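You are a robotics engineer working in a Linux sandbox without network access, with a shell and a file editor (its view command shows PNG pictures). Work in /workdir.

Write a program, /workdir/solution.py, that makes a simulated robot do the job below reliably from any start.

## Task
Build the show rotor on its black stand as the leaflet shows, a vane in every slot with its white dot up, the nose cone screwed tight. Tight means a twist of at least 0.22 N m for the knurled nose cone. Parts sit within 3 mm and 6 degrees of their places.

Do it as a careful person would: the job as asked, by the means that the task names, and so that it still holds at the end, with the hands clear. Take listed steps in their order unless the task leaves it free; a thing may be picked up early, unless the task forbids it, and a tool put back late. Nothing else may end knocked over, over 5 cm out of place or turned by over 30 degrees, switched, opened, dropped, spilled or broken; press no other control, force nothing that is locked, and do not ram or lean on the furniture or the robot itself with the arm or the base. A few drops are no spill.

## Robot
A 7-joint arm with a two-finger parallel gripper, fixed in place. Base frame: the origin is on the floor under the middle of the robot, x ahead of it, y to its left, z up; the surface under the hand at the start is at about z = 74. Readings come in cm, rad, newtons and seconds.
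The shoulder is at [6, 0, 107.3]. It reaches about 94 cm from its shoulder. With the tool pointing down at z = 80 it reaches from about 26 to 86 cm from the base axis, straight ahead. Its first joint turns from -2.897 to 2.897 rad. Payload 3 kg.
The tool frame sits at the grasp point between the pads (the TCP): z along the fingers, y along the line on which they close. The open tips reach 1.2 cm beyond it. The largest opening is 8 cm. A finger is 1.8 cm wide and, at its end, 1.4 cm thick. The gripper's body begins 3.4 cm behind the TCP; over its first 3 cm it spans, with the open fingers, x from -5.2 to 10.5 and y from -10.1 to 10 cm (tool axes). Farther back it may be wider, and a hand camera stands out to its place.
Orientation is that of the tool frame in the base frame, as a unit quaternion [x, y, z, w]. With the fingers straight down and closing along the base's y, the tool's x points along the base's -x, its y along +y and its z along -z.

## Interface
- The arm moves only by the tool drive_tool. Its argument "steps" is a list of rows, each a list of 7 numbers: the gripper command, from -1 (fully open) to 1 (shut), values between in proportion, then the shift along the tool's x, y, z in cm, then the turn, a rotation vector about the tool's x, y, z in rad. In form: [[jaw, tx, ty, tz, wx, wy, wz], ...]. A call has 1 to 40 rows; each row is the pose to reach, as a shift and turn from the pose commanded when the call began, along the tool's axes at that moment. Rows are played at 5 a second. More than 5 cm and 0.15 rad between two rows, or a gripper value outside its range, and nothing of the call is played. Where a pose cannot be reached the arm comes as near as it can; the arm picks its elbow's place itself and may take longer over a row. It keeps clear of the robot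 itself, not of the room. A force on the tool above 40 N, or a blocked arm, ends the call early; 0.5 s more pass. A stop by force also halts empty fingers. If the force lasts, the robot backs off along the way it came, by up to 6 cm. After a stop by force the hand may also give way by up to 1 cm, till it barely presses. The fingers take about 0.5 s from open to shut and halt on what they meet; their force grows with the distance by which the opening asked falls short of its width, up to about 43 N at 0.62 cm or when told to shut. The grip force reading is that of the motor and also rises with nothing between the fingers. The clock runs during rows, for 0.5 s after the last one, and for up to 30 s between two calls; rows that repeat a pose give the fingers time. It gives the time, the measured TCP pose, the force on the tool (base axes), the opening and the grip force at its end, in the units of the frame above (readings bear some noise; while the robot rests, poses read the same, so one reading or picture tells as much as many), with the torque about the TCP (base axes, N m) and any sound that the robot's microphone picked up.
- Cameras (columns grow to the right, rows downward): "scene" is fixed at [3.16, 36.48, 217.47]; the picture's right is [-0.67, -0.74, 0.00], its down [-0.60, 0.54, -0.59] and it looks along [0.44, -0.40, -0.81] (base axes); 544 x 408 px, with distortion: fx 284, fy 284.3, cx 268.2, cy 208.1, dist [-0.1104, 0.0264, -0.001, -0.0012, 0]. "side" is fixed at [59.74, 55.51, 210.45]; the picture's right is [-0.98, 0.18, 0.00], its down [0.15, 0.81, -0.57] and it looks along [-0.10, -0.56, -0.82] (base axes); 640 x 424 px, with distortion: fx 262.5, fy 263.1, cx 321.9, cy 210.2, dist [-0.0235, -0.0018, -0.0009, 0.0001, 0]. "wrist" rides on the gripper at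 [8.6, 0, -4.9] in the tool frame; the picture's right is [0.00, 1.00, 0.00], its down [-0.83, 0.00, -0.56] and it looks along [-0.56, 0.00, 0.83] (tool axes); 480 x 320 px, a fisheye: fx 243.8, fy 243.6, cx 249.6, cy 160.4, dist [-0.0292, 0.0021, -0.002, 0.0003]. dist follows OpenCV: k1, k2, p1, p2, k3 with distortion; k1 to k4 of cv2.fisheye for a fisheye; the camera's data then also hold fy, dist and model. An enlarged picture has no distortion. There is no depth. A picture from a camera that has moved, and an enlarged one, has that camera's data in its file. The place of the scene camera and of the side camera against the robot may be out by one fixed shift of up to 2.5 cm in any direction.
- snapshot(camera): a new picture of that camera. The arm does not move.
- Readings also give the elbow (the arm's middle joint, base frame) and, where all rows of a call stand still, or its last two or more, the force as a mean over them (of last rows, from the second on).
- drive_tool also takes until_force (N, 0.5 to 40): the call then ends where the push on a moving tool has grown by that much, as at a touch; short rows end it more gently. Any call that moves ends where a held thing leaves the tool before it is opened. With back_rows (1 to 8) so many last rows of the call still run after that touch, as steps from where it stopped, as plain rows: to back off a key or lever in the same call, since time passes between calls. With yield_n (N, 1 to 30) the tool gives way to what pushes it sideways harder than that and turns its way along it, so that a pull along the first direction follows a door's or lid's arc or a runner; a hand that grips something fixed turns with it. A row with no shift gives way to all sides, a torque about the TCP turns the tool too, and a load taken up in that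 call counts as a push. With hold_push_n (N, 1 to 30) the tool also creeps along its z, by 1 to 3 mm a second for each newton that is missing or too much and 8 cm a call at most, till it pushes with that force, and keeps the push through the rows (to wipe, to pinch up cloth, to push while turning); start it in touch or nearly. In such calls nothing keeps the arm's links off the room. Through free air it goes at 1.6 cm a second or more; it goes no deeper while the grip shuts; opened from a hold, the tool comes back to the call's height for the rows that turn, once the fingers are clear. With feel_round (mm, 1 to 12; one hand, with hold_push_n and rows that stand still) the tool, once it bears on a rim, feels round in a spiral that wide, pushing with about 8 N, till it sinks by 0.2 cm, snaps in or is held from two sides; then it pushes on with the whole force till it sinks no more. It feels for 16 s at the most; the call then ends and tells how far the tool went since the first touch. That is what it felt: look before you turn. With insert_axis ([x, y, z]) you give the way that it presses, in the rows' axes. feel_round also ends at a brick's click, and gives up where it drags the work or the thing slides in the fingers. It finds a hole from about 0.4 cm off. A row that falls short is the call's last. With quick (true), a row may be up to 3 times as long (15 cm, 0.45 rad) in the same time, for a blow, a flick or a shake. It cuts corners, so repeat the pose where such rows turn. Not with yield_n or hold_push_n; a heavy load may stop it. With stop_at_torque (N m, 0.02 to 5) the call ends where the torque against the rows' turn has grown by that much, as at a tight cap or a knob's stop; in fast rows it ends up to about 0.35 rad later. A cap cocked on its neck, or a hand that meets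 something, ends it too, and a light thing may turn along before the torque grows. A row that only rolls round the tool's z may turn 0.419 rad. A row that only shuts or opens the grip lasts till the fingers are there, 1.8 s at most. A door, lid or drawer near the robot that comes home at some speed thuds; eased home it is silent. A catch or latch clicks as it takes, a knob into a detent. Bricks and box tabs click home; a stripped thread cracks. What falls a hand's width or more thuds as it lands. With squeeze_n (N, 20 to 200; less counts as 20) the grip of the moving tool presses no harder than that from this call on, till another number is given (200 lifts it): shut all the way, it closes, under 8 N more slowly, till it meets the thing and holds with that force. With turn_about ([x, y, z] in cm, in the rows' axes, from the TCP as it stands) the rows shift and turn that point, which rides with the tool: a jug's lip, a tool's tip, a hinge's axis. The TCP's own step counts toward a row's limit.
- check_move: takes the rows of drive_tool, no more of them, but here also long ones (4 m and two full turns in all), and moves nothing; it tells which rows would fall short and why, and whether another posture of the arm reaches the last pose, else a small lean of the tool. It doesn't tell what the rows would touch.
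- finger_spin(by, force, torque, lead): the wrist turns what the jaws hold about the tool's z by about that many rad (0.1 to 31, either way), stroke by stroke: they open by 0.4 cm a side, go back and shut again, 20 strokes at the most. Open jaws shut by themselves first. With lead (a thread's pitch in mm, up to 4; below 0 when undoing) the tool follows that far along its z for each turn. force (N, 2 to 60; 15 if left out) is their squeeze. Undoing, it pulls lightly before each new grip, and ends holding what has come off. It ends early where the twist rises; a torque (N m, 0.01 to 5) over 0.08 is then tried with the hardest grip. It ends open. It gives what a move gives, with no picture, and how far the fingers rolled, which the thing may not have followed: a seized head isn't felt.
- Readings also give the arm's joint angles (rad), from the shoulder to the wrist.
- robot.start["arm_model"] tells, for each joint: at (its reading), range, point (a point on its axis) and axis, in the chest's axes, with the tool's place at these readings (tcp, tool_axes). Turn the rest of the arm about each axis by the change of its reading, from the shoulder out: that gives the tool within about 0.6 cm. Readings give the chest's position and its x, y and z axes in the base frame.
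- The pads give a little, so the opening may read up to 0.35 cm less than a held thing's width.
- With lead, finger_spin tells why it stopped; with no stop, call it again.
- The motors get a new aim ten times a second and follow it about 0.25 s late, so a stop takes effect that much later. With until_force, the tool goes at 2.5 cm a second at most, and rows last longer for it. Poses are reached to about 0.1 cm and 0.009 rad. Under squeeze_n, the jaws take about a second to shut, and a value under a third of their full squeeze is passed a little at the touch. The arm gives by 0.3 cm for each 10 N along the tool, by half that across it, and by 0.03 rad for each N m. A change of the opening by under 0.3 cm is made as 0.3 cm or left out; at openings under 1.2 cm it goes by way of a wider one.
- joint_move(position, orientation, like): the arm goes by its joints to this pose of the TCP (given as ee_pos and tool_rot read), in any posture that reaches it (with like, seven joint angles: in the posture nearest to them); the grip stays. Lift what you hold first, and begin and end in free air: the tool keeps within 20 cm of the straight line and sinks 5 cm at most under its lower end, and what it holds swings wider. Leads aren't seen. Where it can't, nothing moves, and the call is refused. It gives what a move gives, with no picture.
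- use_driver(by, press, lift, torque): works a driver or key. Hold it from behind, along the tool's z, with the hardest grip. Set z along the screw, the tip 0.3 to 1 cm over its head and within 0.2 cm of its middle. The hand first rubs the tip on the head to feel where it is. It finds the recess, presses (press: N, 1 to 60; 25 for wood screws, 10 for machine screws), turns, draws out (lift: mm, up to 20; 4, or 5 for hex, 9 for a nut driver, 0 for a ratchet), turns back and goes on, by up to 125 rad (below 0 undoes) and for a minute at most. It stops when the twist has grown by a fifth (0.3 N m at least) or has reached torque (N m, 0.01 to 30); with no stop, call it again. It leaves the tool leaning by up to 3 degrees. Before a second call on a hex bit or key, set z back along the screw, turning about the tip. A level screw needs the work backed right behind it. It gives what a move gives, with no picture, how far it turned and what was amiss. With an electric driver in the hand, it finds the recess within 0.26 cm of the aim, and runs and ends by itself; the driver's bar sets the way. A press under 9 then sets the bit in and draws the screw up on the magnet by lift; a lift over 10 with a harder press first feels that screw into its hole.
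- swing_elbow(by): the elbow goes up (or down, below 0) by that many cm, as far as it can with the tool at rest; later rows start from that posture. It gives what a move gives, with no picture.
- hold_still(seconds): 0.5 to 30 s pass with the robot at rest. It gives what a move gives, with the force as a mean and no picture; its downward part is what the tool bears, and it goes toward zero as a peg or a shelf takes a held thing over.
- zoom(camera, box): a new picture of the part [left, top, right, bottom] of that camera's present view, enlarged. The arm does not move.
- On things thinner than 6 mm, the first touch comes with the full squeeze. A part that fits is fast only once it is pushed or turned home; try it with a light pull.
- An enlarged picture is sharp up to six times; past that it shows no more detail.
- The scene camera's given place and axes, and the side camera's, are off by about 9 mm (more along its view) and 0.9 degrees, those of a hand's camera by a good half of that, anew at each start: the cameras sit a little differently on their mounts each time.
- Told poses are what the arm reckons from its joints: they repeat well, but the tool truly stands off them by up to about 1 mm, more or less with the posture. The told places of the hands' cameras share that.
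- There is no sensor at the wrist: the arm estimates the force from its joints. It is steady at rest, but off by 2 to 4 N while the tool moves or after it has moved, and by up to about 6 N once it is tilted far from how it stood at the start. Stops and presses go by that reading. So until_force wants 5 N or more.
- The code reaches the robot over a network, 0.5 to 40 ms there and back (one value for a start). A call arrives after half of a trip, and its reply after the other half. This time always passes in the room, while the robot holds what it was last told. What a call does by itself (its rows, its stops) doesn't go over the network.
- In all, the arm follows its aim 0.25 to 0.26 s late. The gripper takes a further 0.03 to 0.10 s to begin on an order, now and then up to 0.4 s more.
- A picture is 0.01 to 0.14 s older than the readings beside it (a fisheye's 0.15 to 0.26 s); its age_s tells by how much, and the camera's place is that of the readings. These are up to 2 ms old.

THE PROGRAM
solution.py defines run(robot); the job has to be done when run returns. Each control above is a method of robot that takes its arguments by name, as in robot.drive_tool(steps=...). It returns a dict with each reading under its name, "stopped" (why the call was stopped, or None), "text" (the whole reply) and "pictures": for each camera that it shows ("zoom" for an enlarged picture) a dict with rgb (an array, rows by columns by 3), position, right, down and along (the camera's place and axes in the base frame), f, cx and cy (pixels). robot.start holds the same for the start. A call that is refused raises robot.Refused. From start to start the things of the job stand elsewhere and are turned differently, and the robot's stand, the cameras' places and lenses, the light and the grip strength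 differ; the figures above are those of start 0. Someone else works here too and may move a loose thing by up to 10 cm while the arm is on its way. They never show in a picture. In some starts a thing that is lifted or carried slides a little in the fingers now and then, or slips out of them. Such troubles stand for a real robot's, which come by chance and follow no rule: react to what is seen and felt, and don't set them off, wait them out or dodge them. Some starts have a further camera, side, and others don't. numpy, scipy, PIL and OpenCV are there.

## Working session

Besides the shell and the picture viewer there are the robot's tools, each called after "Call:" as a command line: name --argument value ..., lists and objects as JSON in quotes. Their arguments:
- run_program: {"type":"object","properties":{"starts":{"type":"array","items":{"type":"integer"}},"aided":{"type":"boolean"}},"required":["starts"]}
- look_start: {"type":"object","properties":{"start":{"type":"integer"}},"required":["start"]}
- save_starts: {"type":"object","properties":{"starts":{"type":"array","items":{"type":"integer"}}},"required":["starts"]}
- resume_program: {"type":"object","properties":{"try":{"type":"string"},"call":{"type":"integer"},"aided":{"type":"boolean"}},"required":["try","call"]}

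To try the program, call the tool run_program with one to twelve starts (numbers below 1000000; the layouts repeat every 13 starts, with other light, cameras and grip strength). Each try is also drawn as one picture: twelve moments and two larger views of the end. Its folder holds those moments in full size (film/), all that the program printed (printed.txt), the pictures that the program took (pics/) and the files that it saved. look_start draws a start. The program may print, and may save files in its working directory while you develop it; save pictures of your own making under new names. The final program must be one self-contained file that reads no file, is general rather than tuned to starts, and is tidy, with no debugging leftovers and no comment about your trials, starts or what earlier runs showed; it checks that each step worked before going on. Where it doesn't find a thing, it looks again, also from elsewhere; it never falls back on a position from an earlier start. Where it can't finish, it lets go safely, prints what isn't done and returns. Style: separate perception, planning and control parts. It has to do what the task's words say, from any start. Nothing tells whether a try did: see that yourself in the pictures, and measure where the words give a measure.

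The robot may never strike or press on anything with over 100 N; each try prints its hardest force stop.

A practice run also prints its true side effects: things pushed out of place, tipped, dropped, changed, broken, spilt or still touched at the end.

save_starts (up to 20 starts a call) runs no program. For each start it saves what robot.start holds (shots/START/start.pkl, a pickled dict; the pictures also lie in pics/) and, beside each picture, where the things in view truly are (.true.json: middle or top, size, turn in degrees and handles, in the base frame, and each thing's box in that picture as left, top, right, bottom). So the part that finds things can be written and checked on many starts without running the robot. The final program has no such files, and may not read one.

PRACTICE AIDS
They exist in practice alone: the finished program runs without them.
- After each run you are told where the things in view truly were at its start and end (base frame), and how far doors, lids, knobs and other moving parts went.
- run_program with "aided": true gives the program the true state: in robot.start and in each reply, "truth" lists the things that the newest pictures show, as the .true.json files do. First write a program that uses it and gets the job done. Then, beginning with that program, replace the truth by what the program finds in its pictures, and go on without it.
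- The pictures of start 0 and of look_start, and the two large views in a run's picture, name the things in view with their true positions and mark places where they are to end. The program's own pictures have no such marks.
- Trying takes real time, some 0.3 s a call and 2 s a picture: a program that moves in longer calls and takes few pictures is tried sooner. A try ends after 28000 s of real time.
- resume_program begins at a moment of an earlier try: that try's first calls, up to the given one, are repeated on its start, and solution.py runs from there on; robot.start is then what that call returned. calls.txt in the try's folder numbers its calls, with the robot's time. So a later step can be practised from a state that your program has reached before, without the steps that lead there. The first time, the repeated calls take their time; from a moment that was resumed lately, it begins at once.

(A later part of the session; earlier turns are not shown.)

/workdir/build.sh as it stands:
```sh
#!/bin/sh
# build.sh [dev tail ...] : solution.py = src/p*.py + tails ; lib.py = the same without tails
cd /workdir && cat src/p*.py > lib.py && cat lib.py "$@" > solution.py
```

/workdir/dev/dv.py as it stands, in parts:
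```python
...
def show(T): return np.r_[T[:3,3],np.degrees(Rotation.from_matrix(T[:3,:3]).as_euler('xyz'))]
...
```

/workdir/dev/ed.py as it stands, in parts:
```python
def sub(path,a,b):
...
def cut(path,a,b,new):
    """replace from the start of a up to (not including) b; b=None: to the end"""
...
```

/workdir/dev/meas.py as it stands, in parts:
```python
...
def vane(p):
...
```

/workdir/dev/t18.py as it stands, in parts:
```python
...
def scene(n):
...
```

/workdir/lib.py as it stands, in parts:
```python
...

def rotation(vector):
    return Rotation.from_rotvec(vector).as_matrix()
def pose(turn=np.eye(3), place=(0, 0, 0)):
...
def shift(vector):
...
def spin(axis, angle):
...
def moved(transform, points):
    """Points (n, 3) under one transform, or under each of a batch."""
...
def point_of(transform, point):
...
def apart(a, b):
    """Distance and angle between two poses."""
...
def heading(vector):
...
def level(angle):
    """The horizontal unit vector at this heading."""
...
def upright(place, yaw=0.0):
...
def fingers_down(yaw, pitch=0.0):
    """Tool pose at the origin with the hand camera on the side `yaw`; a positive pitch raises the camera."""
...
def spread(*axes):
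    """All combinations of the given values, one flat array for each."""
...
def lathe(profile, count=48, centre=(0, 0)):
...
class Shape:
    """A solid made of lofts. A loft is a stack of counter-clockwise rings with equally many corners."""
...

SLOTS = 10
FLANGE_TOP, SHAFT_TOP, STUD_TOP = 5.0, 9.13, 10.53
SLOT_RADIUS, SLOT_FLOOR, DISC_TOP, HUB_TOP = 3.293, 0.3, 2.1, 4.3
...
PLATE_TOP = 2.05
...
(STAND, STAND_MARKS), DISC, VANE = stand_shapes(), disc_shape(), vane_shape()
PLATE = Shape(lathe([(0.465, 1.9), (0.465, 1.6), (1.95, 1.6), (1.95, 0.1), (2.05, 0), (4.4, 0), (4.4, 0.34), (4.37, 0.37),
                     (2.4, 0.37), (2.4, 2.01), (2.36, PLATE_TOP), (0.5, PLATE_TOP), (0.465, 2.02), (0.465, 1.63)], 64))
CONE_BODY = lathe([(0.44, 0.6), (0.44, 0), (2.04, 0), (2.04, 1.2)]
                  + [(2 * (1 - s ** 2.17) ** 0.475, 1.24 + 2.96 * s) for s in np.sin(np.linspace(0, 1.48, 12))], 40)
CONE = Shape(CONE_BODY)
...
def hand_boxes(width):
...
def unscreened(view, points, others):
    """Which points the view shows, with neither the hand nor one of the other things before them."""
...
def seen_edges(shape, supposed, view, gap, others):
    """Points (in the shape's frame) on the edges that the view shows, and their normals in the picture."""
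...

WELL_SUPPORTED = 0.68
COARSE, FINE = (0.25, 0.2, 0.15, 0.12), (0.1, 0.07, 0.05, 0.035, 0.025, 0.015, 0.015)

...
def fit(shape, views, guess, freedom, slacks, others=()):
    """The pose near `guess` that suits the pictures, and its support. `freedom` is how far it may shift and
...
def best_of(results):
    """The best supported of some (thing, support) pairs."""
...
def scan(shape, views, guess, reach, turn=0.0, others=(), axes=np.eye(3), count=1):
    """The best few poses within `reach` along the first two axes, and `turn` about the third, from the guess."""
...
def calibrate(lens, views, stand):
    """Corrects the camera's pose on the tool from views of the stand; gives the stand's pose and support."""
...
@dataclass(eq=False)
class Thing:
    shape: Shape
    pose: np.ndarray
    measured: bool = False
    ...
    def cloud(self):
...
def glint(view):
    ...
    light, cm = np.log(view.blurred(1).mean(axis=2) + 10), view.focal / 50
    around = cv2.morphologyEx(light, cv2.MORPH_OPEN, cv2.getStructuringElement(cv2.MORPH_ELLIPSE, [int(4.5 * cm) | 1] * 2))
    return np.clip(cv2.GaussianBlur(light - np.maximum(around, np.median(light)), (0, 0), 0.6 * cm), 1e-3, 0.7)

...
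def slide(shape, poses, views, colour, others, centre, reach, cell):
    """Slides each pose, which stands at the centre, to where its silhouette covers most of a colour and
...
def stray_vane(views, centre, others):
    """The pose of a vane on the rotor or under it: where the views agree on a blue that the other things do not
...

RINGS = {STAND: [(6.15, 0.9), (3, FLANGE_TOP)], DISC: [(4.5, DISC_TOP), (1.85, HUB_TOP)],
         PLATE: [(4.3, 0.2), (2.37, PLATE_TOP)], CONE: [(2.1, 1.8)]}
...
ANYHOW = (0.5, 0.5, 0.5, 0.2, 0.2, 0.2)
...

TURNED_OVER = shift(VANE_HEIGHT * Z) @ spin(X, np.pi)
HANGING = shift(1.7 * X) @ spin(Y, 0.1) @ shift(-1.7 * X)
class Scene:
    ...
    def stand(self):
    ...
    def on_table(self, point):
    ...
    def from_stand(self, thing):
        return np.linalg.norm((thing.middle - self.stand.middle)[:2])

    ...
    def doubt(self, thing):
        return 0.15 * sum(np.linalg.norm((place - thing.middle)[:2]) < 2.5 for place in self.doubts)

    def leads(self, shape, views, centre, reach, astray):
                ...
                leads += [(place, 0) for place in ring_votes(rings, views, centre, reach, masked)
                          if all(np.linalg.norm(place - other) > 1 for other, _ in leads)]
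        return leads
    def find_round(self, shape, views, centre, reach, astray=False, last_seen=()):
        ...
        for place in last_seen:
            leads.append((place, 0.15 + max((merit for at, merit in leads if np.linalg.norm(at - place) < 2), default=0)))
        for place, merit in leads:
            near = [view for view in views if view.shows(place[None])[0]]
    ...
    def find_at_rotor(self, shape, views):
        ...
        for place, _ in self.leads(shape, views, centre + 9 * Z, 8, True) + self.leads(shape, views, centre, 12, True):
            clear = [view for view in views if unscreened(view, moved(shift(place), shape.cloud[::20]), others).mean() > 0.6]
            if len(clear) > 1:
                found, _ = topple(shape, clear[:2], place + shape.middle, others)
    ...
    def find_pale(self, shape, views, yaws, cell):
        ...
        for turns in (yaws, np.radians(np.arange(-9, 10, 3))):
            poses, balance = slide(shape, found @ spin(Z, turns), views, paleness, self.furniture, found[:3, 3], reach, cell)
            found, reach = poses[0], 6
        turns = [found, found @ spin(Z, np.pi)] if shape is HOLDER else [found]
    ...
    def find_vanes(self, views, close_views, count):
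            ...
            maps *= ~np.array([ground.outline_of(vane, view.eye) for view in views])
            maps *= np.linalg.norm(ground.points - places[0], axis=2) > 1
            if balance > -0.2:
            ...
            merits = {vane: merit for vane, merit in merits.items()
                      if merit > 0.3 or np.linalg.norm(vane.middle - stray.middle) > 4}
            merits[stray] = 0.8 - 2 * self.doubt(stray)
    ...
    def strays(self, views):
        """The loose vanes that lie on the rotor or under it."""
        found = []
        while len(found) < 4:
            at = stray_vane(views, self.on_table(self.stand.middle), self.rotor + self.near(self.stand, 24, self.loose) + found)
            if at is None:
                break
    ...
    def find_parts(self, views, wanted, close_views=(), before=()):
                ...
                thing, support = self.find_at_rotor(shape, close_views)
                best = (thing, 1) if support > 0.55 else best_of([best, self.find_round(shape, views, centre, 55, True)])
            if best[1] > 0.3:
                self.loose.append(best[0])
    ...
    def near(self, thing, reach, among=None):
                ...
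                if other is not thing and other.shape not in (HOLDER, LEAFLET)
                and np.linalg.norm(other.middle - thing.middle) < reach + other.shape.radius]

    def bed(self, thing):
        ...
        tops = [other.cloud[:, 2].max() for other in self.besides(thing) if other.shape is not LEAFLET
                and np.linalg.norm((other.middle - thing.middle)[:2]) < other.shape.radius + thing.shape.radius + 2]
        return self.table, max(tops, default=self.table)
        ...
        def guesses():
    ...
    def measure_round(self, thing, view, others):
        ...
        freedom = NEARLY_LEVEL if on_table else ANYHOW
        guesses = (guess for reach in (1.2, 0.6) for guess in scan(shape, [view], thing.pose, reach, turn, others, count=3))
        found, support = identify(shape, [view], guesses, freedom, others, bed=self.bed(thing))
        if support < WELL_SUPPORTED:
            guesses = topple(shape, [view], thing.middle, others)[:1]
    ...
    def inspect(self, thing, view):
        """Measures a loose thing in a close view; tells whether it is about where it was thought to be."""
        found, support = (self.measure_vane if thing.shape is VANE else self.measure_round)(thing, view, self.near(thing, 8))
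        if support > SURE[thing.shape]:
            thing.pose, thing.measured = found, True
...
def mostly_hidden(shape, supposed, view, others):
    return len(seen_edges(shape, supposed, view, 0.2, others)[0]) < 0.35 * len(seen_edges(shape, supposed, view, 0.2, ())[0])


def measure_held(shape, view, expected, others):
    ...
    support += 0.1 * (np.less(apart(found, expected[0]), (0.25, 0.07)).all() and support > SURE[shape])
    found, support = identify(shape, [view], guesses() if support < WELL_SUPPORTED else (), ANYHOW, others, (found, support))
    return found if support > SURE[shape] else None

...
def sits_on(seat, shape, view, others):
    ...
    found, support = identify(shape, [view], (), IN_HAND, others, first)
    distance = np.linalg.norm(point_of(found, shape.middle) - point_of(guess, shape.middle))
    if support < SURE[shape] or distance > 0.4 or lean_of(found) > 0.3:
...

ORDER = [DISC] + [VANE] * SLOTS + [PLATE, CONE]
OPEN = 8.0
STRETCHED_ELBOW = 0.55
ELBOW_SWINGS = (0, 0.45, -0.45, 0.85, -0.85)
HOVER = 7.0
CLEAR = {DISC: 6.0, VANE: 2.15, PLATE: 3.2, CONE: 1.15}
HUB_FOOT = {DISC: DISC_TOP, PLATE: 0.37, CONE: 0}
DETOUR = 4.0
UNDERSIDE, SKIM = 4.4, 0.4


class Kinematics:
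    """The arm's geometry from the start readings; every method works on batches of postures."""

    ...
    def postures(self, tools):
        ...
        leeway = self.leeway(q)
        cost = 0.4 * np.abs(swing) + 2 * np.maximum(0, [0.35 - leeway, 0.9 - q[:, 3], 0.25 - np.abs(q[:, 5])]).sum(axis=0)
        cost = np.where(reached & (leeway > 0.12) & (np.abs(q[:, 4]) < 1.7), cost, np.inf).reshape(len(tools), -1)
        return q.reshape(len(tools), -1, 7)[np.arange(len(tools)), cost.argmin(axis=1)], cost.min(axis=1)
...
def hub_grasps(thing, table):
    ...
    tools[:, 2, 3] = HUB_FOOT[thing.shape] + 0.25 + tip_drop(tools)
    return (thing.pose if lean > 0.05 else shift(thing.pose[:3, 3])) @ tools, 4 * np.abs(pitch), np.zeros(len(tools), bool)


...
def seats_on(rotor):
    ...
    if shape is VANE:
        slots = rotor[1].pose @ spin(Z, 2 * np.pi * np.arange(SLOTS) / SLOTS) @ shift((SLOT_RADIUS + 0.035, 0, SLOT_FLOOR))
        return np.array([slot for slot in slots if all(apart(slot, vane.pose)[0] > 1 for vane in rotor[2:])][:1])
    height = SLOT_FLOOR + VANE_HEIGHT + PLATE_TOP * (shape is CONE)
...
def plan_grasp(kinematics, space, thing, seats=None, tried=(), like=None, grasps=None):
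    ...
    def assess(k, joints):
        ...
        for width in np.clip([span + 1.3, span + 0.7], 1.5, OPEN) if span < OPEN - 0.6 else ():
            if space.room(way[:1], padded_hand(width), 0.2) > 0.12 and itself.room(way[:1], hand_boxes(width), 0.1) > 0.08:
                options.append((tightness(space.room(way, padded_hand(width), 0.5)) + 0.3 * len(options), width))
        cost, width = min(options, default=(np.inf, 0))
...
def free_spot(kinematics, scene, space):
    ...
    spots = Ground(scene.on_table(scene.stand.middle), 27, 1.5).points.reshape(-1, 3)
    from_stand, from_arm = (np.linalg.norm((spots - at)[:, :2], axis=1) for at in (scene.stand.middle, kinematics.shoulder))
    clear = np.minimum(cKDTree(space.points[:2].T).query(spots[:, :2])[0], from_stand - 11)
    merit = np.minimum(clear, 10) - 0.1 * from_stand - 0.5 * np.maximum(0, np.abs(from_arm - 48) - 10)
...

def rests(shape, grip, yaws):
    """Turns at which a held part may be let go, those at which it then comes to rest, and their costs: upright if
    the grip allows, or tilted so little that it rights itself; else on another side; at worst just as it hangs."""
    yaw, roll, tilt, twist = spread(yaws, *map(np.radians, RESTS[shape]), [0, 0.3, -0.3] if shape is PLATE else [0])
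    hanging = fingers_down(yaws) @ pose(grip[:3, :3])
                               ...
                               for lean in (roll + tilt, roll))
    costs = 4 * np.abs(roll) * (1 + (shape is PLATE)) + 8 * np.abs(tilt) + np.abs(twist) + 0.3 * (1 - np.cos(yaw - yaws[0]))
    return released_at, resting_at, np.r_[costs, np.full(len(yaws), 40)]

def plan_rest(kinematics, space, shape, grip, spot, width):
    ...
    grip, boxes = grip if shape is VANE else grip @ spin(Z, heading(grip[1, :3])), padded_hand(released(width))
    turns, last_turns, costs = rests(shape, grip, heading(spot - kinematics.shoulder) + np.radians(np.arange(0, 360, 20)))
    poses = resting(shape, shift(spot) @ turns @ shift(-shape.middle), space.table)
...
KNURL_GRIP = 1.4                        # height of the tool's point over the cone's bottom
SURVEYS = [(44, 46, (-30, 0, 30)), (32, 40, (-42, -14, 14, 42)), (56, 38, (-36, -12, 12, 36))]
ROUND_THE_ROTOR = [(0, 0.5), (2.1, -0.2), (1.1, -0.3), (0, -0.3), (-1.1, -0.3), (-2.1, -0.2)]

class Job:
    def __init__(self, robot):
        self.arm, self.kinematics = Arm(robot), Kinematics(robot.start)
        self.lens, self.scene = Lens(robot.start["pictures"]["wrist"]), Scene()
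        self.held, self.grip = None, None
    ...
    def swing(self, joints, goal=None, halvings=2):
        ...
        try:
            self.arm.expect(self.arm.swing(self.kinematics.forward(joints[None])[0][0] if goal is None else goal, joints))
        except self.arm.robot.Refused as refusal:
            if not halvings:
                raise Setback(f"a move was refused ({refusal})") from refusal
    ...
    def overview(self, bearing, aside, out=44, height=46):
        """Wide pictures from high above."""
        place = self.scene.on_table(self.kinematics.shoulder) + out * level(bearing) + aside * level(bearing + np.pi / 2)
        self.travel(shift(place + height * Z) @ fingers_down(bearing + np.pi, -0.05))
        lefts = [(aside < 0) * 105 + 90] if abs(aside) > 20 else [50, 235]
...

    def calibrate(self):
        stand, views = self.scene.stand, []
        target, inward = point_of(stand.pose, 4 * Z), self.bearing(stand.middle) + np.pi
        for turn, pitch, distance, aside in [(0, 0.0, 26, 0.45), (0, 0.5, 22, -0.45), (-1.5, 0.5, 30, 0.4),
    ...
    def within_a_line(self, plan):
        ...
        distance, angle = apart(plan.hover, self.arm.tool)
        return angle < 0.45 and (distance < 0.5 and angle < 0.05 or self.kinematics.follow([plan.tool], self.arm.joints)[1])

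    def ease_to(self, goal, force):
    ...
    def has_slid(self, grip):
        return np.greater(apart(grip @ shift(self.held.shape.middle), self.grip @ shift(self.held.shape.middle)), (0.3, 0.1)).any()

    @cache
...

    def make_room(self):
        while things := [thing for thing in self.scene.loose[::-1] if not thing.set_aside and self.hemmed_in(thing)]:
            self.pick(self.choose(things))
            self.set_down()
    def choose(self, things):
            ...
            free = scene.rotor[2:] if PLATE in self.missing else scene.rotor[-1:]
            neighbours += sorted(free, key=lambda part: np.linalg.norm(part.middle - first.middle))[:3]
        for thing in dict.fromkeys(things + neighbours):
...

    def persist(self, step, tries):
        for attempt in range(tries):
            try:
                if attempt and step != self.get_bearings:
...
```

```bash
cd /workdir && PYTHONPATH=dev:$PYTHONPATH python3 - <<'EOF'
from ed import *
sub('p1','''def rotation(vector):''','''def gap_between(a, b):
    return np.linalg.norm(a - b, axis=-1)


def level_gap(a, b):
    """The distance between points as seen from above."""
    return gap_between(a[..., :2], b[..., :2])


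def rotation(vector):''')
sub('p2','''PLATE = Shape(lathe([(0.465, 1.9), (0.465, 1.6), (1.95, 1.6), (1.95, 0.1), (2.05, 0), (4.4, 0), (4.4, 0.34), (4.37, 0.37),
                     (2.4, 0.37), (2.4, 2.01), (2.36, PLATE_TOP), (0.5, PLATE_TOP), (0.465, 2.02), (0.465, 1.63)], 64))''',
'''PLATE = Shape(lathe([(0.465, 1.9), (0.465, 1.6), (1.95, 1.6), (1.95, 0.1), (2.05, 0), (4.4, 0), (4.4, 0.34),
                     (4.37, 0.37), (2.4, 0.37), (2.4, 2.01), (2.36, PLATE_TOP), (0.5, PLATE_TOP), (0.465, 2.02),
                     (0.465, 1.63)], 64))''')
sub('p2','''SLOTS = 10
''','''# The sizes of the stand, the disc, a vane and the plate, each in its own frame.
SLOTS = 10
''')
sub('p3','''WELL_SUPPORTED = 0.68
COARSE, FINE''','''# The support at which a search for a better fit ends, and how far off an edge may lie in the rounds of a fit.
WELL_SUPPORTED = 0.68
COARSE, FINE''')
sub('p4','''class Thing:
''','''class Thing:
    """A shape at a pose; `measured` once a close view has shown it, `set_aside` once it is put on a free spot."""
''')
sub('p4','''    around = cv2.morphologyEx(light, cv2.MORPH_OPEN, cv2.getStructuringElement(cv2.MORPH_ELLIPSE, [int(4.5 * cm) | 1] * 2))
''','''    spot = cv2.getStructuringElement(cv2.MORPH_ELLIPSE, [int(4.5 * cm) | 1] * 2)
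    around = cv2.morphologyEx(light, cv2.MORPH_OPEN, spot)
''')
sub('p4','''            leads.append((place, 0.15 + max((merit for at, merit in leads if np.linalg.norm(at - place) < 2), default=0)))
''','''            merits = [merit for at, merit in leads if gap_between(at, place) < 2]
            leads.append((place, 0.15 + max(merits, default=0)))
''')
sub('p4','''            clear = [view for view in views if unscreened(view, moved(shift(place), shape.cloud[::20]), others).mean() > 0.6]
''','''            clear = [view for view in views if unscreened(view, place + shape.cloud[::20], others).mean() > 0.6]
''')
sub('p4','''            poses, balance = slide(shape, found @ spin(Z, turns), views, paleness, self.furniture, found[:3, 3], reach, cell)
''','''            guesses = found @ spin(Z, turns)
            poses, balance = slide(shape, guesses, views, paleness, self.furniture, found[:3, 3], reach, cell)
''')
sub('p4','''        found = []
        while len(found) < 4:
            at = stray_vane(views, self.on_table(self.stand.middle), self.rotor + self.near(self.stand, 24, self.loose) + found)
''','''        known, found = self.rotor + self.near(self.stand, 24, self.loose), []
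        while len(found) < 4:
            at = stray_vane(views, self.on_table(self.stand.middle), known + found)
''')
sub('p4','''                best = (thing, 1) if support > 0.55 else best_of([best, self.find_round(shape, views, centre, 55, True)])
''','''                fallen = (thing, 1) if support > 0.55 else self.find_round(shape, views, centre, 55, astray=True)
                best = best_of([best, fallen])
''')
sub('p4','''        guesses = (guess for reach in (1.2, 0.6) for guess in scan(shape, [view], thing.pose, reach, turn, others, count=3))
''','''        guesses = (guess for reach in (1.2, 0.6)
                   for guess in scan(shape, [view], thing.pose, reach, turn, others, count=3))
''')
sub('p4','''        found, support = (self.measure_vane if thing.shape is VANE else self.measure_round)(thing, view, self.near(thing, 8))
''','''        measure = self.measure_vane if thing.shape is VANE else self.measure_round
        found, support = measure(thing, view, self.near(thing, 8))
''')
sub('p4','''    return len(seen_edges(shape, supposed, view, 0.2, others)[0]) < 0.35 * len(seen_edges(shape, supposed, view, 0.2, ())[0])
''','''    shown, whole = (len(seen_edges(shape, supposed, view, 0.2, screens)[0]) for screens in (others, ()))
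    return shown < 0.35 * whole
''')
sub('p4','''    found, support = identify(shape, [view], guesses() if support < WELL_SUPPORTED else (), ANYHOW, others, (found, support))
''','''    further = guesses() if support < WELL_SUPPORTED else ()
    found, support = identify(shape, [view], further, ANYHOW, others, (found, support))
''')
sub('p4','return np.linalg.norm((thing.middle - self.stand.middle)[:2])','return level_gap(thing.middle, self.stand.middle)')
sub('p4','np.linalg.norm((place - thing.middle)[:2])','level_gap(place, thing.middle)')
sub('p4','np.linalg.norm((other.middle - thing.middle)[:2])','level_gap(other.middle, thing.middle)')
sub('p4','np.linalg.norm(other.middle - thing.middle)','gap_between(other.middle, thing.middle)')
sub('p4','np.linalg.norm(place - other)','gap_between(place, other)')
sub('p4','np.linalg.norm(vane.middle - stray.middle)','gap_between(vane.middle, stray.middle)')
sub('p4','np.linalg.norm(ground.points - places[0], axis=2)','gap_between(ground.points, places[0])')
sub('p4','np.linalg.norm(point_of(found, shape.middle) - point_of(guess, shape.middle))','gap_between(point_of(found, shape.middle), point_of(guess, shape.middle))')
sub('p4','''RINGS = {STAND''','''# The level rings (radius, height) by which round things are found.
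RINGS = {STAND''')
sub('p4','''TURNED_OVER = shift''','''# A vane with its dot down, and one that sags in its slot until the plate holds it.
TURNED_OVER = shift''')
cut('p5','ORDER = [DISC]','class Kinematics','''ORDER = [DISC] + [VANE] * SLOTS + [PLATE, CONE]
OPEN = 8.0                                               # the jaws' largest opening
STRETCHED_ELBOW = 0.55                                   # the fourth joint is kept above this
ELBOW_SWINGS = (0, 0.45, -0.45, 0.85, -0.85)             # the angles that are tried for the third joint
HOVER = 7.0                                              # how far from a grasp the hand stops to look
CLEAR = {DISC: 6.0, VANE: 2.15, PLATE: 3.2, CONE: 1.15}  # the height over its seat at which a part is lined up
HUB_FOOT = {DISC: DISC_TOP, PLATE: 0.37, CONE: 0}        # the height at which a part's hub begins
DETOUR = 4.0                                             # the cost of having to set a part down on the way
UNDERSIDE = 4.4                                          # the free height under the rotor
SKIM = 0.4                                               # how far a thing is raised to be drawn out from there


''')
sub('p5','''        cost = 0.4 * np.abs(swing) + 2 * np.maximum(0, [0.35 - leeway, 0.9 - q[:, 3], 0.25 - np.abs(q[:, 5])]).sum(axis=0)
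''','''        strain = np.maximum(0, [0.35 - leeway, 0.9 - q[:, 3], 0.25 - np.abs(q[:, 5])]).sum(axis=0)
        cost = 0.4 * np.abs(swing) + 2 * strain
''')
sub('p5','''    return (thing.pose if lean > 0.05 else shift(thing.pose[:3, 3])) @ tools, 4 * np.abs(pitch), np.zeros(len(tools), bool)
''','''    frame = thing.pose if lean > 0.05 else shift(thing.pose[:3, 3])
    return frame @ tools, 4 * np.abs(pitch), np.zeros(len(tools), bool)
''')
sub('p5','''        slots = rotor[1].pose @ spin(Z, 2 * np.pi * np.arange(SLOTS) / SLOTS) @ shift((SLOT_RADIUS + 0.035, 0, SLOT_FLOOR))
''','''        first = shift((SLOT_RADIUS + 0.035, 0, SLOT_FLOOR))
        slots = rotor[1].pose @ spin(Z, 2 * np.pi * np.arange(SLOTS) / SLOTS) @ first
''')
sub('p5','''            if space.room(way[:1], padded_hand(width), 0.2) > 0.12 and itself.room(way[:1], hand_boxes(width), 0.1) > 0.08:
''','''            fits_in = space.room(way[:1], padded_hand(width), 0.2) > 0.12
            if fits_in and itself.room(way[:1], hand_boxes(width), 0.1) > 0.08:
''')
sub('p5','''    from_stand, from_arm = (np.linalg.norm((spots - at)[:, :2], axis=1) for at in (scene.stand.middle, kinematics.shoulder))
''','''    from_stand, from_arm = level_gap(spots, scene.stand.middle), level_gap(spots, kinematics.shoulder)
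''')
sub('p5','''    costs = 4 * np.abs(roll) * (1 + (shape is PLATE)) + 8 * np.abs(tilt) + np.abs(twist) + 0.3 * (1 - np.cos(yaw - yaws[0]))
    return released_at, resting_at, np.r_[costs, np.full(len(yaws), 40)]''','''    costs = 4 * np.abs(roll) * (1 + (shape is PLATE)) + 8 * np.abs(tilt) + np.abs(twist)
    return released_at, resting_at, np.r_[costs + 0.3 * (1 - np.cos(yaw - outward)), np.full(len(yaws), 40)]''')
sub('p5','def rests(shape, grip, yaws):','def rests(shape, grip, outward):')
sub('p5','''    yaw, roll, tilt, twist = spread(yaws,''','''    yaws = outward + np.radians(np.arange(0, 360, 20))
    yaw, roll, tilt, twist = spread(yaws,''')
sub('p5','''rests(shape, grip, heading(spot - kinematics.shoulder) + np.radians(np.arange(0, 360, 20)))''','''rests(shape, grip, heading(spot - kinematics.shoulder))''')
sub('p7','''        try:
            self.arm.expect(self.arm.swing(self.kinematics.forward(joints[None])[0][0] if goal is None else goal, joints))
''','''        if goal is None:
            goal = self.kinematics.forward(joints[None])[0][0]
        try:
            self.arm.expect(self.arm.swing(goal, joints))
''')
sub('p7','''        place = self.scene.on_table(self.kinematics.shoulder) + out * level(bearing) + aside * level(bearing + np.pi / 2)
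        self.travel(shift(place + height * Z) @ fingers_down(bearing + np.pi, -0.05))''','''        place = point_of(upright(self.scene.on_table(self.kinematics.shoulder), bearing), (out, aside, height))
        self.travel(shift(place) @ fingers_down(bearing + np.pi, -0.05))''')
sub('p7','''        return angle < 0.45 and (distance < 0.5 and angle < 0.05 or self.kinematics.follow([plan.tool], self.arm.joints)[1])
''','''        there = distance < 0.5 and angle < 0.05
        return there or (angle < 0.45 and self.kinematics.follow([plan.tool], self.arm.joints)[1])
''')
sub('p7','''        return np.greater(apart(grip @ shift(self.held.shape.middle), self.grip @ shift(self.held.shape.middle)), (0.3, 0.1)).any()
''','''        """Whether the held part now lies clearly otherwise in the fingers."""
        middle = shift(self.held.shape.middle)
        distance, angle = apart(grip @ middle, self.grip @ middle)
        return distance > 0.3 or angle > 0.1
''')
sub('p7','np.linalg.norm(part.middle - first.middle)','gap_between(part.middle, first.middle)')
sub('p7','''SURVEYS = [''','''
# Places from which the table is overlooked (distance from the shoulder, height, shifts to the side), and
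# directions from which the rotor is searched (turn, pitch).
SURVEYS = [''')
sub('p7','''class Job:
''','''class Job:
    """The steps of the build. `held` is the thing in the fingers and `grip` its pose in the tool frame."""

''')
sub('p7','''    def calibrate(self):
''','''    def calibrate(self):
        """Measures the stand, the table's height and the camera's pose on the tool, from several sides."""
''')
sub('p7','''    def make_room(self):
''','''    def make_room(self):
        """Moves the loose parts out of the way that could not be taken later."""
''')
sub('p7','''    def persist(self, step, tries):
''','''    def persist(self, step, tries):
        """Does a step; after a setback it takes stock and tries again."""
''')
EOF
./build.sh; awk 'length>120{print substr(FILENAME,5,2)":"FNR":"$0}' src/p*.py; python3 -c "import lib"; grep -n "^$" -c lib.py; grep -n -B3 -A3 '^# =====.*' lib.py | grep -c . ; cd dev; timeout 300 python3 fake.py 0.3 12 1 5
```

```text
403
69
1 FAILED 3 {'swing': 323, 'inspect': 28, 'pick': 28, 'drop': 9, 'short': 1, 'refused': 1} {'no part can be taken.': 1, 'the vane was not found.': 13} 29s
5 ok {'swing': 236, 'inspect': 31, 'pick': 31, 'drop': 13} {} 17s
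```

```bash
cd /workdir/dev && cat > /tmp/t.py <<'EOF'
import sys; sys.argv=['x','0.3','12','1']
import dv; from dv import *
_l=Scene.lose
def lose(s,t):
    sys.stderr.write(f'{show(t.pose)} measured {t.measured} r {s.from_stand(t):.1f} rotor {len(s.rotor)} stand {s.stand.middle}\n'+''.join(f'{NAMES[o.shape]} {show(o.pose)} {o.set_aside}\n' for o in s.loose+s.furniture)); pickle.dump([(NAMES[o.shape],o.pose,o in s.rotor,o is t) for o in s.things],open('/tmp/lost.pkl','wb')); _l(s,t)
Scene.lose=lose
exec(open('fake.py').read())
EOF
PYTHONPATH=.:$PYTHONPATH python3 /tmp/t.py
```

```text
1 FAILED 3 {'swing': 323, 'inspect': 28, 'pick': 28, 'drop': 9, 'short': 1, 'refused': 1} {'no part can be taken.': 1, 'the vane was not found.': 13} 28s[30.241 86.314 74.968 90.     0.    64.076] measured True r 47.2 rotor 11 stand [50.544 44.921 79.25 ]
vane [30.241 86.314 74.968 90.     0.    64.076] False
plate [45.871 32.124 74.025 -0.003  0.004  0.087] False
cone [52.116 19.376 73.974  0.003  0.003  0.365] False
leaflet [71.407 58.308 73.995  0.077  0.017 45.347] False
holder [43.359 65.9   73.976 -0.025  0.077 45.056] False
holder [69.206 33.823 73.992  0.011  0.026 13.652] False
```

```bash
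cd /workdir && ./build.sh dev/hooks.py && cp -r src src_bak_1440
```

```text
(no output)
```

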